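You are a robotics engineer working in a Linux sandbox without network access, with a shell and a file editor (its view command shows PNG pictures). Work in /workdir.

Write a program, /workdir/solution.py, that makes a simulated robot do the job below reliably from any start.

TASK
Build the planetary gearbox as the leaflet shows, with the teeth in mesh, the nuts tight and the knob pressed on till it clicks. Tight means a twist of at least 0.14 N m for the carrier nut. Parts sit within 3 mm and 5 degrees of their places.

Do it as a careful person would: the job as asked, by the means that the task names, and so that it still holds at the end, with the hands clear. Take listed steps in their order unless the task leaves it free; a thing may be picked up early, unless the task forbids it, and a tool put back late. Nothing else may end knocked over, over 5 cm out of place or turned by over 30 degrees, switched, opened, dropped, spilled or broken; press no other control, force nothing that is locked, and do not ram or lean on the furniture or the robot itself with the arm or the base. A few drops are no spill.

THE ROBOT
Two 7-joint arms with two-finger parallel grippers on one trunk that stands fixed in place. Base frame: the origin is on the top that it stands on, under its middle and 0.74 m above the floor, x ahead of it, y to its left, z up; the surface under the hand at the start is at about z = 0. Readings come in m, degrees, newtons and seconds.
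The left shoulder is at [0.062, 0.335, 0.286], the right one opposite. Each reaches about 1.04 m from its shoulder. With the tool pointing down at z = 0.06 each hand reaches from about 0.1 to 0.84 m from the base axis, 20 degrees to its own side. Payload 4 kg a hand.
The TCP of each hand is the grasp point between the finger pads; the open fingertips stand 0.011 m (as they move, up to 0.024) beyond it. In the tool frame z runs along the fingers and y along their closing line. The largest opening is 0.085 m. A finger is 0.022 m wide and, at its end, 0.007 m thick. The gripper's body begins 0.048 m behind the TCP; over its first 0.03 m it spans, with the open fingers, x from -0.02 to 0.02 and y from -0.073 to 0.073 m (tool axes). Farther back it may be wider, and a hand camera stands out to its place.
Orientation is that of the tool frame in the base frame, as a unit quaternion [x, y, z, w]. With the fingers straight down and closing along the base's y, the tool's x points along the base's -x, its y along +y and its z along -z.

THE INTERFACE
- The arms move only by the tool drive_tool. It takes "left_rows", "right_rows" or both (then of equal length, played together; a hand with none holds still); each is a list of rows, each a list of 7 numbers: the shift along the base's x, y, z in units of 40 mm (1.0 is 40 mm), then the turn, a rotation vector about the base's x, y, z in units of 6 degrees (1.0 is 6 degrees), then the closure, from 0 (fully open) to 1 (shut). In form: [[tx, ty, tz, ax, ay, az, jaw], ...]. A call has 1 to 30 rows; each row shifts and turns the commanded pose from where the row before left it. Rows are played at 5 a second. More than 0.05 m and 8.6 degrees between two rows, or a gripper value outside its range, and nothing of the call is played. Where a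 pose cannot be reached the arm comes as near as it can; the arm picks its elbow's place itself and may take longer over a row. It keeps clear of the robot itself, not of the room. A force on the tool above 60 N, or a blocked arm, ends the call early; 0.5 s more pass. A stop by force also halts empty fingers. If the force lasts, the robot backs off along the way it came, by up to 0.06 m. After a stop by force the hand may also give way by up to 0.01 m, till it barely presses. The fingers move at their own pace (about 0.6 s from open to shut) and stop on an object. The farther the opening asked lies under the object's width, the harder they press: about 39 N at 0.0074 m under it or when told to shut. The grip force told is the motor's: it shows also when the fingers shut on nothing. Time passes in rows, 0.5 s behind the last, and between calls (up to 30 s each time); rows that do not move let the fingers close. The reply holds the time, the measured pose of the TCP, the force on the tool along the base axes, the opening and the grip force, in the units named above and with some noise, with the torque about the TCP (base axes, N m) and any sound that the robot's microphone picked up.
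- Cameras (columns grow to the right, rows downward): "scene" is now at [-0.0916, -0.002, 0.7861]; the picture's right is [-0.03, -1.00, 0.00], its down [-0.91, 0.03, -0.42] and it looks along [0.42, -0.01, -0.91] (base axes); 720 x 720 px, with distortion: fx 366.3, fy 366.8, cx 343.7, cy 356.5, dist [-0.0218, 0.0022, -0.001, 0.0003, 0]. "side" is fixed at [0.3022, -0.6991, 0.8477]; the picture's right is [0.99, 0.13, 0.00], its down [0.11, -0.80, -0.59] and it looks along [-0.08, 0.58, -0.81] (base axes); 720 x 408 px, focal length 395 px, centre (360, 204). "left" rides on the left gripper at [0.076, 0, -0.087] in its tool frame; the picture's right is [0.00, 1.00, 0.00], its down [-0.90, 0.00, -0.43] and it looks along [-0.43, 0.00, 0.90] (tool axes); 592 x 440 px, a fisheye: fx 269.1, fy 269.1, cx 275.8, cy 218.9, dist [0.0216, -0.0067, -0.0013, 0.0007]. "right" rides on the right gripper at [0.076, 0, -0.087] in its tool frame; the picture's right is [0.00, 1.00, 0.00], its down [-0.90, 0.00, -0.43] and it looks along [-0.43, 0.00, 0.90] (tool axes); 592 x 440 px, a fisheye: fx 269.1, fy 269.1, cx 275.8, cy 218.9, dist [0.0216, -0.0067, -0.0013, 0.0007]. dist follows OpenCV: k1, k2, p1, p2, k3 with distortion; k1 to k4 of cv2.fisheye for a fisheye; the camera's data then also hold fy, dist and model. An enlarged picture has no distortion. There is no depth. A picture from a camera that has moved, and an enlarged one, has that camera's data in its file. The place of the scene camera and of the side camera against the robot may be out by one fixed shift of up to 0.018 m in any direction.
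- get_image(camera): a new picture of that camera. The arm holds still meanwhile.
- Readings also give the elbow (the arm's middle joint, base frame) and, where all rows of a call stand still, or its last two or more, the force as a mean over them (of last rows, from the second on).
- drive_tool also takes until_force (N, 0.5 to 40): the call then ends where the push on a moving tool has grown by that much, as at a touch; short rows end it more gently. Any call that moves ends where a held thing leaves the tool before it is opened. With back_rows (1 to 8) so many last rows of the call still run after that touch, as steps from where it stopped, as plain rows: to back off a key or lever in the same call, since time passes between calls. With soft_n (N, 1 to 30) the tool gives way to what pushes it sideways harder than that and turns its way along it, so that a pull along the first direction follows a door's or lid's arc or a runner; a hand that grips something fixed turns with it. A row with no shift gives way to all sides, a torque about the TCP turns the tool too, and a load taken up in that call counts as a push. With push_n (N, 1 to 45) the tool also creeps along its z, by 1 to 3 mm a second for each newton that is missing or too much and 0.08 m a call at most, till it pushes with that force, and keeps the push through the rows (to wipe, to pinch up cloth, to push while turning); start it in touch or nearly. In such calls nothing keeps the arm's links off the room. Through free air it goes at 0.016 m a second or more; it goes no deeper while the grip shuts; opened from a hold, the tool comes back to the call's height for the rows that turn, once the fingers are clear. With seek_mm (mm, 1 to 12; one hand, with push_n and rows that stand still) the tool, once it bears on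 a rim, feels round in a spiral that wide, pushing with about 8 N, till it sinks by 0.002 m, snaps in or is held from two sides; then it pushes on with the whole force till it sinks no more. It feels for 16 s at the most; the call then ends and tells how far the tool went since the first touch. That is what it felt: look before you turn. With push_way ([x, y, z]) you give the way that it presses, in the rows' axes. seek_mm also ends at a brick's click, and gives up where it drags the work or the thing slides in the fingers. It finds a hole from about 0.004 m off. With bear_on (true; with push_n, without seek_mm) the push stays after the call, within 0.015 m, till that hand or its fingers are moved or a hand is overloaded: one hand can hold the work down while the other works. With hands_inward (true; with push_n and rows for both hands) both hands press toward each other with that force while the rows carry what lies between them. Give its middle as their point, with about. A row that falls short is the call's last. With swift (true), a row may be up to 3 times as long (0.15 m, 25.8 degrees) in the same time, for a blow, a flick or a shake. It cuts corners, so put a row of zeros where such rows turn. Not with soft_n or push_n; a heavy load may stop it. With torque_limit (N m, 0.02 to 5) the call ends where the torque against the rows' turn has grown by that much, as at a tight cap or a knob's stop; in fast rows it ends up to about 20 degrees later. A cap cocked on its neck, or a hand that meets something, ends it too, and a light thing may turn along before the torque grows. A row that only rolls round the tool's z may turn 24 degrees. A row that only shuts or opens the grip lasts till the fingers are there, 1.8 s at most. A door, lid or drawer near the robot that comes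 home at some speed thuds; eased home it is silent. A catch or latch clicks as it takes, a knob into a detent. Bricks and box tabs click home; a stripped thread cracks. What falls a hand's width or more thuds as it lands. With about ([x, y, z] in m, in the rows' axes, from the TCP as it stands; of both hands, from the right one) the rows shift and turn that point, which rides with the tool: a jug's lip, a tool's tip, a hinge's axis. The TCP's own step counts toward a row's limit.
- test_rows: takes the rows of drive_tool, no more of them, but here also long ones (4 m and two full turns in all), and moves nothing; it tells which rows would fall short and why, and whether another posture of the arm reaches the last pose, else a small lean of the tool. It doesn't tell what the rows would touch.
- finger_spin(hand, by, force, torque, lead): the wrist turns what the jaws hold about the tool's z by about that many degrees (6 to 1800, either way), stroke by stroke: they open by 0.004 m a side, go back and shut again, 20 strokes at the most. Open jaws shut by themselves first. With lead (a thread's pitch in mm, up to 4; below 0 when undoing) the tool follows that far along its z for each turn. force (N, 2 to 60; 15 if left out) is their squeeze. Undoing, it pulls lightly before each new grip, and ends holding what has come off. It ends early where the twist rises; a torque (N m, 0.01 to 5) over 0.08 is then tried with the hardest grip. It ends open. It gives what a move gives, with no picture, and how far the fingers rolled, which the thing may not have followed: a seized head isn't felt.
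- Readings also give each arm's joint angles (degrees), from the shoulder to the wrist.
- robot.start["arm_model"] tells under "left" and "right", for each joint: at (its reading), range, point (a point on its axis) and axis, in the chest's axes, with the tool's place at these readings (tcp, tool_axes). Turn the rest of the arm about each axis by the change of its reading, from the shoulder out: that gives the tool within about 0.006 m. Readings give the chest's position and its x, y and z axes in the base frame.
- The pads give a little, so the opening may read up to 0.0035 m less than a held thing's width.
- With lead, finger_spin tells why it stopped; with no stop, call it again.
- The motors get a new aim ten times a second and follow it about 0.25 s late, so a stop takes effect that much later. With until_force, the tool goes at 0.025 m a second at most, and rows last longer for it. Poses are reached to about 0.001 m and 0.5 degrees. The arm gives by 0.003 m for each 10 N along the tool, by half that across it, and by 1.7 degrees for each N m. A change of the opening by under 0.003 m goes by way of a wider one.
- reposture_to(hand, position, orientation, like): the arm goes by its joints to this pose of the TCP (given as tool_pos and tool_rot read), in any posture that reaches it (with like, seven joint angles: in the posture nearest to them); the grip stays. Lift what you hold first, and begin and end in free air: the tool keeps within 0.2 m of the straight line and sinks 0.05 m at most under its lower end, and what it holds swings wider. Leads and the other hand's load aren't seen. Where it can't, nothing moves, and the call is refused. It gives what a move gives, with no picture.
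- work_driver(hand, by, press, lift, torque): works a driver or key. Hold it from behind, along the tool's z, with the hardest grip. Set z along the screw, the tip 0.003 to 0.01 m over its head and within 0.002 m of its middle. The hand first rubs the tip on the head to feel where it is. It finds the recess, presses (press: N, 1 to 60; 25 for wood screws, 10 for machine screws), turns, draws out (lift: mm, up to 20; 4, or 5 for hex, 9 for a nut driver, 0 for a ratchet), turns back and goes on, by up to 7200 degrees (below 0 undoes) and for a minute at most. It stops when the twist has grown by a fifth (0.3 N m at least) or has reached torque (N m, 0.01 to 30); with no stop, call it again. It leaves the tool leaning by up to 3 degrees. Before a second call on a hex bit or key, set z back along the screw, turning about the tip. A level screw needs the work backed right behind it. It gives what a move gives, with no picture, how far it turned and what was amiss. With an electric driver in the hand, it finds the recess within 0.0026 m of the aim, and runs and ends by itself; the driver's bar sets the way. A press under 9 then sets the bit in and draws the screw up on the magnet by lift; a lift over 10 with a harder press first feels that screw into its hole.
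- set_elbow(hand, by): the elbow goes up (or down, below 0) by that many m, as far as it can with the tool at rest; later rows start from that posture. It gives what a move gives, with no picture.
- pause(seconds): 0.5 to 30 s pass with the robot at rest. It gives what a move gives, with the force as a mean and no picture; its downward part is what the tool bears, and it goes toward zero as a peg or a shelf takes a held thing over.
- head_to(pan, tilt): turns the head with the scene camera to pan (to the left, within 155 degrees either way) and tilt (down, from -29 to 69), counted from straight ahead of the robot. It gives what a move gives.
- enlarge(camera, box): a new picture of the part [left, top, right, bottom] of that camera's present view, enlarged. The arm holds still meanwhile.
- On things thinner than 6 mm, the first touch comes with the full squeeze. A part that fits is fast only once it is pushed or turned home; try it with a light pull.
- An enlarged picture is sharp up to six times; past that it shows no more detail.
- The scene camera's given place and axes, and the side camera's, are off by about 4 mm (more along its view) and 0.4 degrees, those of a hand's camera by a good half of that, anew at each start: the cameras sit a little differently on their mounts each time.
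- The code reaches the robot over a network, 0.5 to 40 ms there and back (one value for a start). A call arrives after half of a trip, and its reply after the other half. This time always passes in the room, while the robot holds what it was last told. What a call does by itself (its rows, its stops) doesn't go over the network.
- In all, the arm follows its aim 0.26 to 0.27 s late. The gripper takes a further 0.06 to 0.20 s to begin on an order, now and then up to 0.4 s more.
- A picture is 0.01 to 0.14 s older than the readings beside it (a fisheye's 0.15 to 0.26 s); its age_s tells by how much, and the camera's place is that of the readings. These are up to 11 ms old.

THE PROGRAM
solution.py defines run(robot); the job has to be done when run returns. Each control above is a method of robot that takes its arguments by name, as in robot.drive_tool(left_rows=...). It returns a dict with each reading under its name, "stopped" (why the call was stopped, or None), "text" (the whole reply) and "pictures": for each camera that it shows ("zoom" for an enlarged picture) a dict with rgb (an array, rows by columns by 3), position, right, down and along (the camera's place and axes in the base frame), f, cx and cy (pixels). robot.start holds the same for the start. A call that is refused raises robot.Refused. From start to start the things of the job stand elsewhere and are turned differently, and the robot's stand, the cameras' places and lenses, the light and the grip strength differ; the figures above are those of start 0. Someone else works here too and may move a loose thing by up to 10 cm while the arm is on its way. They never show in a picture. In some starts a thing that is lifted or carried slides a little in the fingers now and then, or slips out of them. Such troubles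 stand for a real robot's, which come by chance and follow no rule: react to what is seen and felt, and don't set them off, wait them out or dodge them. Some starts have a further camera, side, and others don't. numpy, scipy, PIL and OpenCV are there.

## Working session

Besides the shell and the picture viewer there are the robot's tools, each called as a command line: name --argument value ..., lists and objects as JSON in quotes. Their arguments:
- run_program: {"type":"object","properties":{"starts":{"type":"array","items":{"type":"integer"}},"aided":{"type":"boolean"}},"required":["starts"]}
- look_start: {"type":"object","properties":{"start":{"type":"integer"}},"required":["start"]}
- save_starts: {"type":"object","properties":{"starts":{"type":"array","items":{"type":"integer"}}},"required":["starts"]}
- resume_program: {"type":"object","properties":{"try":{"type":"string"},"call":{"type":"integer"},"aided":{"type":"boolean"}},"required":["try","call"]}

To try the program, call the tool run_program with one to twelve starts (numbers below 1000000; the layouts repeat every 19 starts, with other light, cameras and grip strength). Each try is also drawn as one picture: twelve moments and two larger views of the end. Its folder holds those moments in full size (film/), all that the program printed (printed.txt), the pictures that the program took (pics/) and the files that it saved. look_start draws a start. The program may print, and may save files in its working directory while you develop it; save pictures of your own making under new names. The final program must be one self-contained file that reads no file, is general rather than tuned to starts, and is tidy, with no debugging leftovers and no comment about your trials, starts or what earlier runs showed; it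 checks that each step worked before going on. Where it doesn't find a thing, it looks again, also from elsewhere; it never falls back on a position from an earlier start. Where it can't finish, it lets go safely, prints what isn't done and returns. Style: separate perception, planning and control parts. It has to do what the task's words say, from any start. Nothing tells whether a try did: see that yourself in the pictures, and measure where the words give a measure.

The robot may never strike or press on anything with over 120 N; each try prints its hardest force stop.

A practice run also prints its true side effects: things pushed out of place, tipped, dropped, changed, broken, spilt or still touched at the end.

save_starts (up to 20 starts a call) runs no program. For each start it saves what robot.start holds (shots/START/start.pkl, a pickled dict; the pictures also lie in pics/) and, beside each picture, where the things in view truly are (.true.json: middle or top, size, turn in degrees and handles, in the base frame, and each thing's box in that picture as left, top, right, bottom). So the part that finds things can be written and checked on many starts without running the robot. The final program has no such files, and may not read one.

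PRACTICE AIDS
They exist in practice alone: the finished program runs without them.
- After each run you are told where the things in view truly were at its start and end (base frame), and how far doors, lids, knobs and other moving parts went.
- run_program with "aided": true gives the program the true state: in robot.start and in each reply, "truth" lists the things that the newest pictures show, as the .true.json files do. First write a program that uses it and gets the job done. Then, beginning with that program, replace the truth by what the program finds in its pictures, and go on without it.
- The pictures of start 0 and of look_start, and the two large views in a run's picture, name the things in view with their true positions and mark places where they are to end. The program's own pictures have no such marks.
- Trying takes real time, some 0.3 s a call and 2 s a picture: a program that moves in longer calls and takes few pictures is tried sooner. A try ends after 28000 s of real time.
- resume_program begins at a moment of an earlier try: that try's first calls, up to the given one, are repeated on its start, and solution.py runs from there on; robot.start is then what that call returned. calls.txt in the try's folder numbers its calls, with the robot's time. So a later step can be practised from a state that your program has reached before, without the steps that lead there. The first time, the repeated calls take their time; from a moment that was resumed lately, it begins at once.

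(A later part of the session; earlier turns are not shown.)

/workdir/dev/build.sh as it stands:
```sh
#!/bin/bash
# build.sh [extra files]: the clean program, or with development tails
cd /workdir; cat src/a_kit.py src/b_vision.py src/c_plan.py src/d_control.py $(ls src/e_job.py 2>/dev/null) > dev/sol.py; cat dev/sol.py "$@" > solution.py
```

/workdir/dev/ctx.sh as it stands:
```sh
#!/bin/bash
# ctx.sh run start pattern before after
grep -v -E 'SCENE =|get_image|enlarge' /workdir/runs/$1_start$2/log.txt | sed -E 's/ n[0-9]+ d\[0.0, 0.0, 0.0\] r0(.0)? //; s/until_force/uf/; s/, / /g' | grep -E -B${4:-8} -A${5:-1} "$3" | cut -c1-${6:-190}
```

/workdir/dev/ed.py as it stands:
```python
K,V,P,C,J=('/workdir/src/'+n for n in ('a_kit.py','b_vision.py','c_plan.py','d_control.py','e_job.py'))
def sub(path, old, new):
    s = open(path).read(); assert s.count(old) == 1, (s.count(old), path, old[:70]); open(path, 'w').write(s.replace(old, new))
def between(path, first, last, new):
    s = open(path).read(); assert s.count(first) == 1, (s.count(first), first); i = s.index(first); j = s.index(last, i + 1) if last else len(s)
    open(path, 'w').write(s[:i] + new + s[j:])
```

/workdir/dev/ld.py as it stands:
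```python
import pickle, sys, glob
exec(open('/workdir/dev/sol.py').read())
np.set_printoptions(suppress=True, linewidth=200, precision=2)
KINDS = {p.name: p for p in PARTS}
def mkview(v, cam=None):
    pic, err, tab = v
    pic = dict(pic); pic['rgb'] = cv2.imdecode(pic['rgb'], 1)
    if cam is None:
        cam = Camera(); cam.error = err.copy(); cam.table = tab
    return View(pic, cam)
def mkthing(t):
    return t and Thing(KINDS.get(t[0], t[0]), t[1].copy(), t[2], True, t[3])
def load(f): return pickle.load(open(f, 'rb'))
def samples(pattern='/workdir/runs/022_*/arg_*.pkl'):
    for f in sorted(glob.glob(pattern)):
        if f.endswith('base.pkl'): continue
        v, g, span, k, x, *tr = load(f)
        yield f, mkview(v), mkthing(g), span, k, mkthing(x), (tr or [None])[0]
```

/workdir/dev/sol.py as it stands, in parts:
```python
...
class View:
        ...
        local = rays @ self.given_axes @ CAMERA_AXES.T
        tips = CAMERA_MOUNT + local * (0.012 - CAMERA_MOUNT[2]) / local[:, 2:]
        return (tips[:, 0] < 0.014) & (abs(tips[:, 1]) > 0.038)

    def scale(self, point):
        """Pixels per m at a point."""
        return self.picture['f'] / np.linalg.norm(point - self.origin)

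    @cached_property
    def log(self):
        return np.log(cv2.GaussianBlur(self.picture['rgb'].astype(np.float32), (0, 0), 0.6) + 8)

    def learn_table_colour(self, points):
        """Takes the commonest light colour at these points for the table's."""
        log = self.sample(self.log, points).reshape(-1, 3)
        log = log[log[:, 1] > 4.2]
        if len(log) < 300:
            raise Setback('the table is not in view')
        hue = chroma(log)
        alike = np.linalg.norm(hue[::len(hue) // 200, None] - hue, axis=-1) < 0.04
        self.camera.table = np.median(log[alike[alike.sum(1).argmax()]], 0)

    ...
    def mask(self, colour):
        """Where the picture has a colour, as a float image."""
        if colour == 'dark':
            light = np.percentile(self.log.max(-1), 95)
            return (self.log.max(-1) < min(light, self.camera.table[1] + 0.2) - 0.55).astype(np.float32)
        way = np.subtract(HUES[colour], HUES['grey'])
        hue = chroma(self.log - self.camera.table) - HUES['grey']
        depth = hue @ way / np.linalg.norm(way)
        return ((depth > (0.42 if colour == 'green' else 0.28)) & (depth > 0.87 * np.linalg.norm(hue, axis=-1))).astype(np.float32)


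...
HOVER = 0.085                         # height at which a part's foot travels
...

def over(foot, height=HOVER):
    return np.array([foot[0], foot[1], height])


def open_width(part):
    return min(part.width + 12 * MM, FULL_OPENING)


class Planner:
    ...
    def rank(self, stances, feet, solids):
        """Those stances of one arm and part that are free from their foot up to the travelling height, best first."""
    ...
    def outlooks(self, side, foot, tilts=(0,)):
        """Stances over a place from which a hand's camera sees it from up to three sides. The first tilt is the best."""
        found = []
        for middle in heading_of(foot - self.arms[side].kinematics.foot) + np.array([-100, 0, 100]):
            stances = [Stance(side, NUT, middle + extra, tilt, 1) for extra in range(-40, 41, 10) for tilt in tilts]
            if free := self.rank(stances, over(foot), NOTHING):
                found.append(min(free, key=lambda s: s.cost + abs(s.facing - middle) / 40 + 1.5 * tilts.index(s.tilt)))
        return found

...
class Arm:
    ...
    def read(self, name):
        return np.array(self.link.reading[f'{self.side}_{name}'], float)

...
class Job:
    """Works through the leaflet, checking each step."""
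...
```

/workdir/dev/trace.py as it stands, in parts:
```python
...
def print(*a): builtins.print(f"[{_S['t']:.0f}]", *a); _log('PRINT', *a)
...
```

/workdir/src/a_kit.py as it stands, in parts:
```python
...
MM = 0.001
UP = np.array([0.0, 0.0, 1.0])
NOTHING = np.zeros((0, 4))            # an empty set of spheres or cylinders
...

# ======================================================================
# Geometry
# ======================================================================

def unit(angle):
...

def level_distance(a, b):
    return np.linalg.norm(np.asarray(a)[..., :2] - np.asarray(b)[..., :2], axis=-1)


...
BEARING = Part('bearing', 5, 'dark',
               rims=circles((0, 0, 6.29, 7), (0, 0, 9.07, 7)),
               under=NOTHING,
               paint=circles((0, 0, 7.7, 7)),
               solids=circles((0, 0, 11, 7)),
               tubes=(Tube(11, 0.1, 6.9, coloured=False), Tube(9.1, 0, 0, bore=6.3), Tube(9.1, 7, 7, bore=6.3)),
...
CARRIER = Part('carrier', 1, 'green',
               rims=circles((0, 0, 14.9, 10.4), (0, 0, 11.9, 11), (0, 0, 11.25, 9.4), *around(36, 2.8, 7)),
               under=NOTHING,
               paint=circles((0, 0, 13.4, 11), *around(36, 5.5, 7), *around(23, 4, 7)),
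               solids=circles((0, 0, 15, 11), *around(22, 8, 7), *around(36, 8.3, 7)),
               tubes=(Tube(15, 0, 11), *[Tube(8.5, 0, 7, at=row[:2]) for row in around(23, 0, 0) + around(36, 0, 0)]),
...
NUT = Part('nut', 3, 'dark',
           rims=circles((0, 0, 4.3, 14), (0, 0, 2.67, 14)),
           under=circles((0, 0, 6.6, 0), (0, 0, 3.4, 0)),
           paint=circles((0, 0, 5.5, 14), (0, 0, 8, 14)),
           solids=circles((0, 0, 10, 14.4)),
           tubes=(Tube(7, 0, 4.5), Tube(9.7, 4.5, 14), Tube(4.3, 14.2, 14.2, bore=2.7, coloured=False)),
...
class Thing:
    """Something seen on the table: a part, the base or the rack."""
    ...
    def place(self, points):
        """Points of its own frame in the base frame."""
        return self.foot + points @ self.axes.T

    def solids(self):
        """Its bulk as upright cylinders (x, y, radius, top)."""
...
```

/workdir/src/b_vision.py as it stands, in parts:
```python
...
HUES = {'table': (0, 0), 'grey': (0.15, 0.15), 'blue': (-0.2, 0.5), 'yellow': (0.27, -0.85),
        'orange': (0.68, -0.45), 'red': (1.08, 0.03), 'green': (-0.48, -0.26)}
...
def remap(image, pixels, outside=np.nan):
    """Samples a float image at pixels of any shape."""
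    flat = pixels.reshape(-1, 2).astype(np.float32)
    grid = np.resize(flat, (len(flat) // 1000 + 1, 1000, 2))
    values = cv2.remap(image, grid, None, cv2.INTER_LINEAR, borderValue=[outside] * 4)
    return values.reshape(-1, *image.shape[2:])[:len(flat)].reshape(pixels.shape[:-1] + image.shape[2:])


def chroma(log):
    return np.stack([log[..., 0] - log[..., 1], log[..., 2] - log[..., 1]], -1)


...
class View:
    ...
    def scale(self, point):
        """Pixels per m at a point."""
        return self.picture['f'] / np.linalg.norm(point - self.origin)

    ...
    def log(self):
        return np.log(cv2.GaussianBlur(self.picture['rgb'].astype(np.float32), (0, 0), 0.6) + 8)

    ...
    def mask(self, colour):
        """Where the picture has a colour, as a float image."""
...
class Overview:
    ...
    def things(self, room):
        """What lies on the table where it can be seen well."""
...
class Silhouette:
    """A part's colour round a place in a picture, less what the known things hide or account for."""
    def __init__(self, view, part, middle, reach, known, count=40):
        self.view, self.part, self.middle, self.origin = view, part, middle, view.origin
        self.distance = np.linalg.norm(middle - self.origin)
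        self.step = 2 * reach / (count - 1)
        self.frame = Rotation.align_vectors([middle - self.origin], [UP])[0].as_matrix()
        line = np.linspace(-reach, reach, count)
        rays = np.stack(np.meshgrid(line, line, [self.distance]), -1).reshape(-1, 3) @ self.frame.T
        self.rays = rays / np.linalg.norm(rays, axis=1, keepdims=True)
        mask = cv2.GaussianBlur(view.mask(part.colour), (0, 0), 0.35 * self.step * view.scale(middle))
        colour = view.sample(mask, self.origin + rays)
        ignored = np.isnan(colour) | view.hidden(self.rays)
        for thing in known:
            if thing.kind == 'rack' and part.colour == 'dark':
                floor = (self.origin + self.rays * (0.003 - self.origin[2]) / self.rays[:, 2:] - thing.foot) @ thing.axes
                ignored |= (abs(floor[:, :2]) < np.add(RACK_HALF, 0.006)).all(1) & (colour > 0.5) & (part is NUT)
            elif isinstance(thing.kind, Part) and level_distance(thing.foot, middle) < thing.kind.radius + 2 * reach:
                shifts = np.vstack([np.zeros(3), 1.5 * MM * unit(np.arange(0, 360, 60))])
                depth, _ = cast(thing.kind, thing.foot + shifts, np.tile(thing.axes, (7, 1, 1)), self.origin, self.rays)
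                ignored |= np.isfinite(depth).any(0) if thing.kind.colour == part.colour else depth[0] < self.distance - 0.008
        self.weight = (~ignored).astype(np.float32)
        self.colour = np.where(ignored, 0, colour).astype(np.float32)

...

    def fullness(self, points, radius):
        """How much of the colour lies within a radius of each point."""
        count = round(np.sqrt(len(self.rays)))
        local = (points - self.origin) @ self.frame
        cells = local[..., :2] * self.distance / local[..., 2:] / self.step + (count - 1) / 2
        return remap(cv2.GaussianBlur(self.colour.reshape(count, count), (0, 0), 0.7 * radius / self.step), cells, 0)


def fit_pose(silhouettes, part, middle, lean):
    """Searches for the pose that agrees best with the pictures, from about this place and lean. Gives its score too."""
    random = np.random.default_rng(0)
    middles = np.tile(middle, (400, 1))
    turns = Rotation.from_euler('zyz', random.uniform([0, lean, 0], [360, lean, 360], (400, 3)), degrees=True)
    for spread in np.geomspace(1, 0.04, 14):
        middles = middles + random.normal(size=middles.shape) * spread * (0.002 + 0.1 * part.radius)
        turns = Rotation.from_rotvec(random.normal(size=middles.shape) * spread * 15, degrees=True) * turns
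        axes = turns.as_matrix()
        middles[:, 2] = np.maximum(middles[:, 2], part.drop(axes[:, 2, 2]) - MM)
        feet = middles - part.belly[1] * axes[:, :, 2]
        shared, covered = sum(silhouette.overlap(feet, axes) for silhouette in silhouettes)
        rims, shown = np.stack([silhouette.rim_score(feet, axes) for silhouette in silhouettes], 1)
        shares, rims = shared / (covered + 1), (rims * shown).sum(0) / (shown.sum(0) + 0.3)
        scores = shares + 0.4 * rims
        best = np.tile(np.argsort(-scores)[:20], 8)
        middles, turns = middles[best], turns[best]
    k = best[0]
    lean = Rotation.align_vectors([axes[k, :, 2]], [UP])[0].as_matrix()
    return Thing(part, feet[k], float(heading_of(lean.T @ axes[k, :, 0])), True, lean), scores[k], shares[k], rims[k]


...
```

View /workdir/pics/s.png

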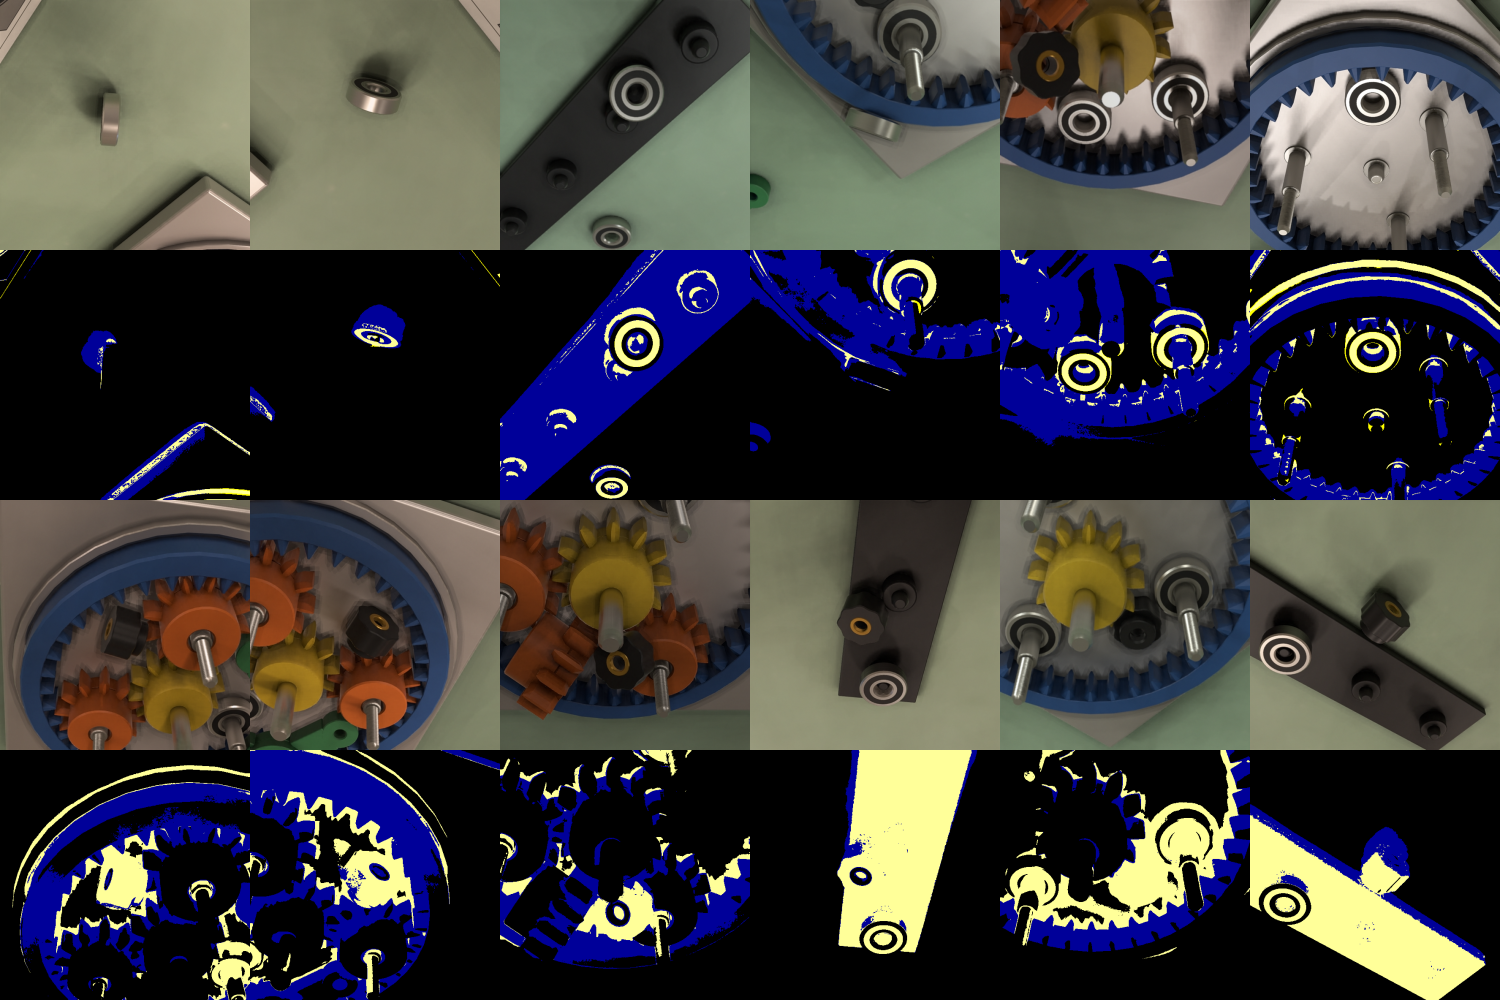

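```bash
cd /workdir; python3 - <<'E'
exec(open('/workdir/dev/ed.py').read())
sub(V, '''

# ======================================================================
# Perception: the table from afar''', '''
    def likeness(self, part, near):
        """Where the picture looks like the coloured faces of a part near some point, from 0 to 1."""
        if part.colour != 'dark':
            return self.mask(part.colour)
        light = self.log.max(-1)
        dull = np.linalg.norm(chroma(self.log - self.camera.table) - HUES['grey'], axis=-1) < (0.25 if part is BEARING else 0.18)
        if part is BEARING:
            seal = cv2.getStructuringElement(cv2.MORPH_ELLIPSE, (int(4.5 * MM * self.scale(near)) | 1,) * 2)
            return (dull & (cv2.morphologyEx(light, cv2.MORPH_BLACKHAT, seal) > 0.35)).astype(np.float32)
        return (dull * np.clip((min(np.percentile(light, 95), self.camera.table[1] + 0.2) - 0.5 - light) / 0.5, 0, 1)).astype(np.float32)


# ======================================================================
# Perception: the table from afar''')
sub(V, "view.mask(part.colour), (0, 0), 0.35", "view.likeness(part, middle), (0, 0), 0.35")
sub(V, "if thing.kind == 'rack' and part.colour == 'dark':", "if thing.kind == 'rack' and part is NUT:")
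sub(V, " & (colour > 0.5) & (part is NUT)\n", " & (colour > 0.3)\n")
between(V, "    def fullness(self", "def fit_pose", '''    def fullness(self, points):
        """How much of the colour lies within the part's radius of each point."""
        count = round(np.sqrt(len(self.rays)))
        local = (points - self.origin) @ self.frame
        cells = local[..., :2] * self.distance / local[..., 2:] / self.step + (count - 1) / 2
        kernel = cv2.getStructuringElement(cv2.MORPH_ELLIPSE, (int(1.9 * self.part.radius / self.step) | 1,) * 2)
        return remap(cv2.filter2D(self.colour.reshape(count, count), -1, kernel / kernel.sum(), borderType=cv2.BORDER_CONSTANT), cells, 0)


''')
sub(V, "(rims * shown).sum(0) / (shown.sum(0) + 0.3)", "((rims * shown).sum(0) + 0.4) / (shown.sum(0) + 0.8)")
sub(V, '''# ======================================================================
# Perception: what is known of the table''', '''def locate_stray(views, part, place, span, known):
    """Searches within span of a place for a part that lies in any way and is none of the known things. None if there is none."""
    line = np.arange(-span, span + MM, 2.5 * MM)
    points = np.stack(np.meshgrid(place[0] + line, place[1] + line, np.arange(5, 66, 3) * MM), -1).reshape(-1, 3)
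    reach = 1.5 * (span + part.radius) + 0.02
    fullness = sum(np.sqrt(Silhouette(view, part, over(place, 0.02), reach, known, int(reach / 0.7 / MM)).fullness(points) + 1e-3)
                   for view in views)
    leans = (0, 60, 120, 180) if len(part.under) else (0, 30) if part.offset else (0, 40, 80)
    fits, least = [], 0.65 * fullness.max()
    while len(fits) < 6 * len(leans) and fullness.max() > least:
        middle = points[fullness.argmax()]
        fullness[level_distance(points, middle) < 1.1 * part.radius] = 0
        silhouettes = [Silhouette(view, part, middle, 1.5 * part.radius, known) for view in views]
        fits += [fit_pose(silhouettes, part, middle, lean) for lean in leans]
    return max(fits, key=lambda fit: fit[1], default=None)


# ======================================================================
# Perception: what is known of the table''')
between(P, "def over(foot, height=HOVER):", "def open_width", "")
sub(K, "def level_distance(a, b):", '''def over(point, height):
    return np.array([point[0], point[1], height])


def level_distance(a, b):''')
sub(P, "self.rank(stances, over(foot), NOTHING)", "self.rank(stances, over(foot, HOVER), NOTHING)")
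E
cat > dev/t_pose.py <<'E'
import sys, time; exec(open('/workdir/dev/ld.py').read())
from multiprocessing import Pool
def known_of(d): return [mkthing(t) for t in d['known'] if t and t[0] != 'base']
def one(f):
    d=load(f); part=KINDS[d['part']]; tr=d['true']
    if not tr: return
    views=[mkview(v) for v in d['views']]; c=np.array(tr['centre']); t=time.process_time(); known=known_of(d); mz=part.solids[:,3].max()/2
    name=d['part'].split()[0]
    for o in d['all']:
        if 'centre' in o and o['name']==tr['name'] and np.linalg.norm(np.array(o['centre'])-c)>.004 and not any(k.kind is part and level_distance(k.foot,o['centre'])<.012 for k in known):
            known.append(Thing(part,np.array(o['centre'])-mz*UP,0,True))
    if len(sys.argv)>3: known.append(Thing(part,c-mz*UP,0,True))
    r=locate_stray(views,part,d['place'],.025 if 'near' in f else .09,known)
    head=f"{f.split('start')[1][:3]}/{f.split('drop_')[1][:6]} {d['where'][:4]} v{len(views)} T{tr['tilt']:3} z{c[2]*1000:.0f} d{level_distance(c,d['place'])*1000:.0f} "
    if not r: return head+'NONE'
    x,q,a,b=r; ang=np.degrees(np.arccos(x.lean[2,2])); T=tr['tilt']
    if part is BEARING: T=min(T,180-T); ang=min(ang,180-ang)
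    e=x.place(mz*UP)-c; bad=abs(ang-T)>12 or np.linalg.norm(e)>.003+.01*(part is CARRIER)
    return head+f"{q:.2f}={a:.2f}+{b:.2f} t{ang:.0f} {np.round(e*1000).astype(int).tolist()} {time.process_time()-t:.0f}s"+' BAD'*int(bad)
if __name__=='__main__':
    fs=sorted(glob.glob(f'/workdir/runs/026_*/drop_*{sys.argv[1]}_{sys.argv[2]}.pkl'))
    with Pool(2) as p: R=[r for r in p.map(one, fs) if r]
    good=[r for r in R if 'BAD' not in r and 'NONE' not in r]; good.sort(key=lambda r: float(r.split('=')[0][-4:]))
    print(sys.argv[1:], len(good), 'good of', len(R)); print('\n'.join(good[:3]+[r for r in R if r not in good]))
E
dev/build.sh; export OMP_NUM_THREADS=1 OPENBLAS_NUM_THREADS=1; for k in near wide; do for p in planet sun knob carrier nut bearing; do python3 dev/t_pose.py $p $k; done; done 2>&1 | cut -c1-130
```

```text
['planet', 'near'] 20 good of 20
104/06_pla tabl v3 T180 z11 d15 1.12=0.77+0.88 t179 [0, -1, -1] 1s
101/00_pla base v3 T104 z34 d12 1.13=0.85+0.69 t106 [0, -1, -1] 3s
105/04_pla base v3 T 21 z32 d8 1.15=0.83+0.81 t23 [-1, -1, -1] 2s
['sun', 'near'] 4 good of 4
102/04_sun base v3 T  0 z38 d13 1.05=0.79+0.65 t1 [0, 0, 0] 2s
105/02_sun tabl v3 T  0 z24 d2 1.07=0.82+0.62 t1 [0, 0, 0] 2s
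106/01_sun base v3 T116 z27 d6 1.18=0.87+0.76 t117 [0, -1, 0] 2s
['knob', 'near'] 8 good of 8
109/04_kno base v3 T 51 z38 d13 1.07=0.83+0.59 t52 [-1, 0, 0] 3s
105/11_kno tabl v3 T  0 z9 d8 1.18=0.92+0.64 t3 [0, -1, 0] 3s
101/06_kno tabl v3 T  0 z9 d3 1.19=0.94+0.63 t3 [0, 0, 0] 3s
['carrier', 'near'] 8 good of 8
108/01_car base v3 T  8 z36 d13 1.09=0.77+0.78 t8 [4, -9, -1] 3s
107/03_car base v3 T 23 z18 d10 1.12=0.81+0.76 t23 [0, 8, 3] 3s
101/01_car tabl v3 T  0 z6 d4 1.15=0.83+0.80 t1 [-9, -5, 0] 2s
['nut', 'near'] 22 good of 25
100/01_nut rack v3 T 12 z13 d6 0.66=0.34+0.80 t11 [1, -1, 0] 10s
100/02_nut tabl v3 T  0 z7 d16 0.81=0.46+0.87 t1 [0, 0, 0] 4s
102/09_nut tabl v3 T  0 z7 d7 0.83=0.49+0.87 t4 [0, 1, 0] 5s
102/10_nut tabl v3 T  0 z7 d130 0.25=0.03+0.56 t104 [-139, 51, 36] 9s BAD
107/04_nut base v3 T 67 z24 d3 0.92=0.66+0.67 t53 [-2, 1, -1] 10s BAD
108/02_nut rack v3 T 90 z10 d5 1.02=0.78+0.60 t109 [-2, -1, 3] 4s BAD
['bearing', 'near'] 20 good of 20
100/03_bea base v3 T 90 z11 d6 0.67=0.47+0.49 t90 [1, 0, 0] 9s
102/12_bea rack v3 T 24 z12 d13 0.75=0.40+0.89 t23 [1, 1, 0] 6s
103/07_bea base v3 T 56 z25 d4 0.81=0.48+0.83 t55 [1, 0, -1] 10s
['planet', 'wide'] 6 good of 10
101/00_pla base v3 T104 z34 d36 1.12=0.83+0.72 t105 [1, -1, 0] 2s
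105/04_pla base v3 T 21 z32 d35 1.12=0.82+0.76 t22 [-1, -1, 0] 4s
107/00_pla base v3 T131 z31 d39 1.16=0.83+0.83 t131 [-1, 0, 1] 5s
103/02_pla base v3 T  0 z11 d186 0.46=0.21+0.62 t75 [41, 62, 41] 5s BAD
104/05_pla base v3 T  0 z11 d146 0.92=0.74+0.43 t127 [6, 5, 7] 5s BAD
106/02_pla base v3 T  0 z11 d141 0.68=0.51+0.43 t122 [22, -6, 13] 5s BAD
108/00_pla base v3 T180 z11 d155 0.50=0.32+0.45 t117 [0, -38, 27] 8s BAD
['sun', 'wide'] 3 good of 4
102/04_sun base v3 T  0 z38 d27 1.06=0.81+0.62 t1 [0, 0, 0] 5s
105/02_sun tabl v3 T  0 z24 d18 1.09=0.84+0.62 t0 [1, -1, 1] 5s
106/01_sun base v3 T116 z27 d18 1.15=0.88+0.68 t117 [1, 0, 0] 5s
104/04_sun base v3 T116 z13 d237 0.72=0.58+0.34 t55 [22, 108, 82] 3s BAD
['knob', 'wide'] 3 good of 4
109/04_kno base v3 T 51 z38 d47 1.05=0.82+0.56 t52 [-2, 0, 0] 3s
107/08_kno tabl v3 T  0 z9 d9 1.16=0.90+0.63 t4 [0, 1, 0] 2s
101/06_kno tabl v3 T  0 z9 d38 1.17=0.92+0.62 t3 [1, 0, 0] 4s
100/04_kno base v3 T180 z9 d126 0.72=0.60+0.28 t90 [7, 6, 14] 8s BAD
['carrier', 'wide'] 4 good of 4
108/01_car base v3 T  8 z36 d60 1.11=0.81+0.76 t8 [3, -9, -1] 7s
106/05_car base v3 T 15 z14 d111 1.14=0.86+0.69 t15 [8, 0, -1] 3s
107/03_car base v3 T 23 z18 d103 1.15=0.86+0.70 t23 [0, 8, 4] 9s
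['nut', 'wide'] 8 good of 14
108/03_nut base v3 T 90 z24 d37 0.87=0.68+0.47 t96 [2, -1, 0] 16s
107/05_nut rack v3 T 90 z10 d40 0.94=0.68+0.65 t84 [0, 0, 0] 5s
109/02_nut rack v3 T  0 z7 d25 0.94=0.61+0.83 t10 [-1, 1, 0] 7s
100/01_nut rack v3 T 12 z13 d36 0.67=0.56+0.26 t111 [-125, 78, 30] 15s BAD
101/04_nut base v3 T 35 z43 d21 0.60=0.43+0.41 t97 [57, -22, -34] 13s BAD
103/04_nut base v3 T180 z21 d29 0.89=0.70+0.48 t118 [1, 4, 3] 13s BAD
107/04_nut base v3 T 67 z24 d29 0.76=0.55+0.54 t62 [-1, 2, 3] 14s BAD
108/02_nut rack v3 T 90 z10 d31 0.94=0.72+0.55 t121 [-3, -3, 5] 7s BAD
108/04_nut rack v3 T 90 z10 d33 0.91=0.65+0.67 t72 [-1, -1, 0] 3s BAD
['bearing', 'wide'] 10 good of 13
106/00_bea rack v3 T161 z7 d34 0.86=0.52+0.87 t18 [0, 0, -1] 11s
102/12_bea rack v3 T 24 z12 d56 0.92=0.58+0.84 t25 [0, 1, 1] 7s
101/05_bea base v3 T  0 z18 d39 0.98=0.67+0.78 t2 [0, 0, -1] 7s
100/03_bea base v3 T 90 z11 d155 0.48=0.24+0.60 t85 [-36, -1, 31] 11s BAD
102/01_bea base v3 T  0 z4 d136 0.59=0.43+0.41 t68 [-137, 86, 8] 10s BAD
103/07_bea base v3 T 56 z25 d72 0.62=0.38+0.59 t55 [-3, 0, -6] 10s BAD
```

```bash
cd /workdir; export OMP_NUM_THREADS=1 OPENBLAS_NUM_THREADS=1; cp src/b_vision.py /tmp/b.py; for cfg in "0.3 0.5 0.2" "0.35 0.3 0.25" "0.2 0.7 0.25"; do set -- $cfg; cp /tmp/b.py src/b_vision.py; sed -i "s/- 0.5 - light) \/ 0.5/- $1 - light) \/ $2/; s/if part is BEARING else 0.18)/if part is BEARING else $3)/" src/b_vision.py; dev/build.sh; echo "== $cfg"; python3 dev/t_pose.py nut near | grep -E 'good|BAD' | grep -v 102/10; python3 dev/t_pose.py nut wide | grep -E 'good|BAD'; done 2>&1 | cut -c1-110; cp /tmp/b.py src/b_vision.py
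```

```text
Still running in the background as job /tmp/bash_jobs.1000/77e34011c062 (pid 7104).
```

```bash
cd /workdir; cat /tmp/bash_jobs.1000/77e34011c062/stdout; cat /tmp/bash_jobs.1000/77e34011c062/rc; diff /tmp/b.py src/b_vision.py
```

```text
== 0.3 0.5 0.2
['nut', 'near'] 22 good of 25
107/04_nut base v3 T 67 z24 d3 0.94=0.66+0.71 t53 [-1, 1, -2] 11s BAD
108/02_nut rack v3 T 90 z10 d5 1.06=0.82+0.60 t108 [-1, -1, 3] 4s BAD
['nut', 'wide'] 8 good of 14
100/01_nut rack v3 T 12 z13 d36 0.65=0.52+0.31 t121 [-126, 75, 25] 12s BAD
101/04_nut base v3 T 35 z43 d21 0.63=0.39+0.60 t74 [25, 13, -20] 13s BAD
103/04_nut base v3 T180 z21 d29 0.92=0.74+0.45 t175 [4, 2, 7] 12s BAD
107/04_nut base v3 T 67 z24 d29 0.75=0.53+0.55 t61 [-1, 2, 3] 12s BAD
108/02_nut rack v3 T 90 z10 d31 1.01=0.79+0.54 t113 [-1, -2, 5] 4s BAD
108/03_nut base v3 T 90 z24 d37 0.82=0.63+0.48 t94 [5, 0, 4] 12s BAD
== 0.35 0.3 0.25
['nut', 'near'] 24 good of 25
['nut', 'wide'] 8 good of 14
100/01_nut rack v3 T 12 z13 d36 0.56=0.39+0.44 t73 [-121, 24, 22] 13s BAD
101/04_nut base v3 T 35 z43 d21 0.57=0.39+0.46 t89 [63, -16, -21] 16s BAD
103/04_nut base v3 T180 z21 d29 0.89=0.71+0.45 t173 [5, 2, 6] 13s BAD
107/04_nut base v3 T 67 z24 d29 0.73=0.49+0.60 t58 [-2, 4, 3] 13s BAD
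108/03_nut base v3 T 90 z24 d37 0.78=0.60+0.44 t99 [8, -1, 6] 13s BAD
109/01_nut base v3 T180 z7 d102 0.66=0.44+0.55 t167 [-3, 2, 1] 13s BAD
== 0.2 0.7 0.25
['nut', 'near'] 24 good of 25
['nut', 'wide'] 9 good of 14
100/01_nut rack v3 T 12 z13 d36 0.57=0.37+0.50 t72 [-125, 23, 17] 12s BAD
101/04_nut base v3 T 35 z43 d21 0.52=0.34+0.46 t88 [63, -16, -21] 12s BAD
103/04_nut base v3 T180 z21 d29 0.90=0.72+0.46 t175 [4, 2, 7] 12s BAD
107/04_nut base v3 T 67 z24 d29 0.77=0.53+0.59 t60 [-2, 3, 4] 12s BAD
108/03_nut base v3 T 90 z24 d37 0.81=0.59+0.55 t104 [-2, -2, 2] 12s BAD
0
```

```bash
cd /workdir; python3 - <<'E'
exec(open('/workdir/dev/ed.py').read())
sub(V, "< (0.25 if part is BEARING else 0.18)", "< 0.25")
sub(V, "        return (dull * np.clip((min(np.percentile(light, 95), self.camera.table[1] + 0.2) - 0.5 - light) / 0.5, 0, 1)).astype(np.float32)", "        return (dull * np.clip((self.bright - 0.2 - light) / 0.7, 0, 1)).astype(np.float32)")
sub(V, '''            light = np.percentile(self.log.max(-1), 95)
            return (self.log.max(-1) < min(light, self.camera.table[1] + 0.2) - 0.55).astype(np.float32)
''', '''            return (self.log.max(-1) < self.bright - 0.55).astype(np.float32)
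''')
sub(V, "    def learn_table_colour(", '''    @cached_property
    def bright(self):
        """The log brightness of the picture's light, plain areas."""
        return min(np.percentile(self.log.max(-1), 95), self.camera.table[1] + 0.2)

    def learn_table_colour(''')
E
dev/build.sh; cp dev/sol.py /tmp/sol_fp.py; cat > dev/t_false.py <<'E'
import sys, time; exec(open('/workdir/dev/ld.py').read().replace('/workdir/dev/sol.py','/tmp/sol_fp.py'))
for part,others in ((NUT,('bearing','planet','knob')),(BEARING,('nut','planet'))):
    out=[]
    for o in others:
        for f in sorted(glob.glob(f'/workdir/runs/026_*/drop_*{o}_near.pkl')):
            d=load(f)
            if not d['true'] or (d['where']=='table' and len(out)%3 and o!='bearing'): out.append(None); continue
            known=[mkthing(t) for t in d['known'] if t and t[0] != 'base']
            r=locate_stray([mkview(v) for v in d['views']],part,d['place'],.025,known)
            if r:
                near=[t for t in d['all'] if 'centre' in t and part.name in t['name'] and 'holder' not in t['name'] and level_distance(t['centre'],r[0].foot)<.012]
                if not near: out.append((round(r[1],2),round(r[2],2),round(r[3],2),f.split('start')[1][:16]))
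    print(part.name, [tuple(map(str,x)) for x in sorted([x for x in out if x],reverse=True)[:8]],flush=True)
E
(OMP_NUM_THREADS=1 OPENBLAS_NUM_THREADS=1 python3 dev/t_false.py > /tmp/false.txt 2>&1 &) ; dev/ctx.sh 026 100 'TOUCH planet gear on pin . 1.7' 24 0 150 | grep -v -E 'BASE|hover'; dev/ctx.sh 026 105 'FIT ring span 0.005' 0 1 200;  dev/ctx.sh 026 105 'FIT ring span 0.005' 13 0 150 | head -13
```

```text
  #321 t542.6 drive_ l n2 d[0.0 0.0 -3.9] r0.0 {'uf': 4} p[328.7 172.2 59.0] w28.2 F[0.3 0.2 1.4]  stopped in row 2 (left hand): the force on the tool
  #322 t543.5 drive_ l n2 d[0.0 0.0 -2.0] r0.0  p[328.7 172.2 58.9] w28.2 F[0.8 0.6 4.3] 
  #323 t544.9 drive_ l p[328.7 172.2 58.8] w28.2 F[-0.19 -0.15 5.42] 
  #324 t550.2 drive_ l n24 d[-0.0 -0.0 0.0] r-0.0  p[328.6 172.0 58.6] w28.2 F[-1.3 -0.7 5.7] 
  #325 t551.3 drive_ l n2 d[0.0 0.0 -3.5] r0.0 {'uf': 4} p[328.6 171.9 58.9] w28.2 F[0.1 -0.4 1.0]  stopped in row 2 (left hand): the force on the too
  #326 t552.2 drive_ l n2 d[0.0 0.0 -2.0] r0.0  p[328.6 172.0 58.8] w28.2 F[-0.8 -1.6 5.4] 
  #327 t553.5 drive_ l p[328.6 172.1 58.7] w28.2 F[-0.05 -1.63 5.29] 
  #328 t558.9 drive_ l n24 d[-0.0 -0.3 0.0] r-0.0  p[328.5 171.9 56.8] w28.2 F[-0.6 -0.3 0.2] 
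  #329 t559.9 drive_ l n2 d[0.0 0.0 -3.4] r0.0 {'uf': 4} p[328.5 171.9 56.7] w28.2 F[1.2 -0.7 -1.0]  stopped in row 2 (left hand): the force on the to
  #330 t560.8 drive_ l n2 d[0.0 0.0 -2.0] r0.0  p[328.5 171.9 56.6] w28.2 F[-0.8 0.3 2.8] 
  #331 t562.1 drive_ l p[328.5 171.9 56.5] w28.2 F[-0.66 0.44 2.6] 
  #332 t567.5 drive_ l n24 d[-0.1 0.1 0.0] r-0.0  p[328.5 171.8 55.4] w28.2 F[1.0 0.2 -0.4] 
  #333 t568.2 drive_ l n1 d[0.0 0.0 -1.2] r0.0 {'uf': 4} p[328.5 171.8 55.3] w28.2 F[-0.6 -1.3 3.5] 
  #334 t569.5 drive_ l p[328.0 172.0 54.0] w33.4 F[0.02 -0.38 0.57] 
  #335 t571.5 drive_ l n7 d[0.0 0.0 54.4] r0.0  p[328.2 171.8 108.2] w33.4 F[0.5 0.9 0.3] 
  #336 t572.7 repost l p[327.6 171.8 123.3] w33.4 F[0.1 -0.2 -0.1] q[29 18 -2 126 1 36 90]
  FIT planet span 0.003 guess [327.7 172.5 15.0] -> ([1.19 0.07 0.12] 'yaw' 0.0 'lean' [0.0 -0.0 0.0]) 0.53 0.1s
    TRUE [0.3 -1.5] z [2.0 24.0] tilt 1 yaw 128.0
  #341 t576.5 drive_ l p[327.4 172.1 123.0] w12.4 F[0.0 0.17 0.01] 
  #342 t577.7 drive_ l n3 d[-0.1 -0.2 -12.9] r0.0  p[327.1 172.4 109.5] w12.4 F[0.1 -0.3 0.1] 
  #343 t583.2 drive_ l n27 d[0.0 0.0 -53.0] r0.0 {'uf': 3} p[326.9 172.0 63.0] w12.4 F[0.0 0.0 0.5]  stopped in row 25 (left hand): the force on the t
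  #344 t585.0 drive_ l n6 d[0.0 0.0 46.3] r0.0  p[327.0 172.4 110.5] w12.4 F[0.2 -0.1 0.2] 
  TOUCH planet gear on pin 3 1.7
  FIT ring span 0.005 guess [281.6 139.1 84.9] -> None 0.19 0.1s
    TRUE [-1.6 -0.1] z [-13.9 11.1] tilt 3 yaw 105.0
--
  FIT ring span 0.005 guess [282.2 139.4 84.4] -> None 0.36 0.2s
    TRUE [-1.2 -0.4] z [-7.4 13.6] tilt 2 yaw 105.0
--
  FIT ring span 0.005 guess [281.8 138.9 84.8] -> ([0.03 0.38 0.08] 'yaw' 0.0 'lean' [-0.0 0.1 -0.0]) 0.72 0.1s
    TRUE [0.2 1.1] z [0.2 15.2] tilt 0 yaw 104.0
  #43 t95.4 drive_ r p[457.2 -293.3 107.9] w27.2 F[-0.21 0.0 -0.23] 
 hover ring gear right f375 t0 s1 c1.2 at [400.0 -280.0 0.0]
  #44 t100.7 repost r p[414.6 -336.2 115.4] w27.2 F[-1.0 -0.2 -0.6] q[-1 23 0 120 0 38 17]
  FIT ring span 0.022 guess [400.0 -280.0 0.0] -> ([0.98 3.04 -0.06] 'yaw' 0.0 'lean' [-0.0 -0.0 0.0]) 0.79 0.1s
    TRUE [1.0 4.0] z [0.0 15.0] tilt 0 yaw 80.0
  #47 t103.2 drive_ r n4 d[1.0 3.6 -34.9] r-0.0  p[416.2 -332.9 80.0] w27.2 F[-0.9 1.2 -0.8] 
  #48 t106.4 drive_ r n13 d[0.0 0.0 -50.0] r0.0 {'uf': 8} p[415.9 -332.2 30.6] w27.2 F[-0.1 0.2 -0.7] 
  #49 t107.9 drive_ r p[416.0 -332.1 30.5] w14.4 F[-0.03 -0.03 0.05] 
  #50 t109.7 drive_ r n6 d[0.0 0.0 15.0] r0.0  p[416.9 -333.1 45.1] w14.4 F[-0.4 0.5 -0.6] 
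  #51 t112.0 drive_ r n9 d[0.0 0.0 69.9] r0.0  p[415.1 -331.9 116.4] w14.4 F[-0.3 0.3 -0.2] 
 hover ring gear right f399 t0 s1 c1.1 at [282.0 140.0 14.0]
  #52 t115.5 repost r p[318.8 95.1 115.4] w14.4 F[0.2 -0.5 -0.4] q[58 37 -1 92 1 51 -19]
  BASE 1 () ([282.05 140.04] 9.5 'moved' [0.08 -0.0] 0.02) 
```

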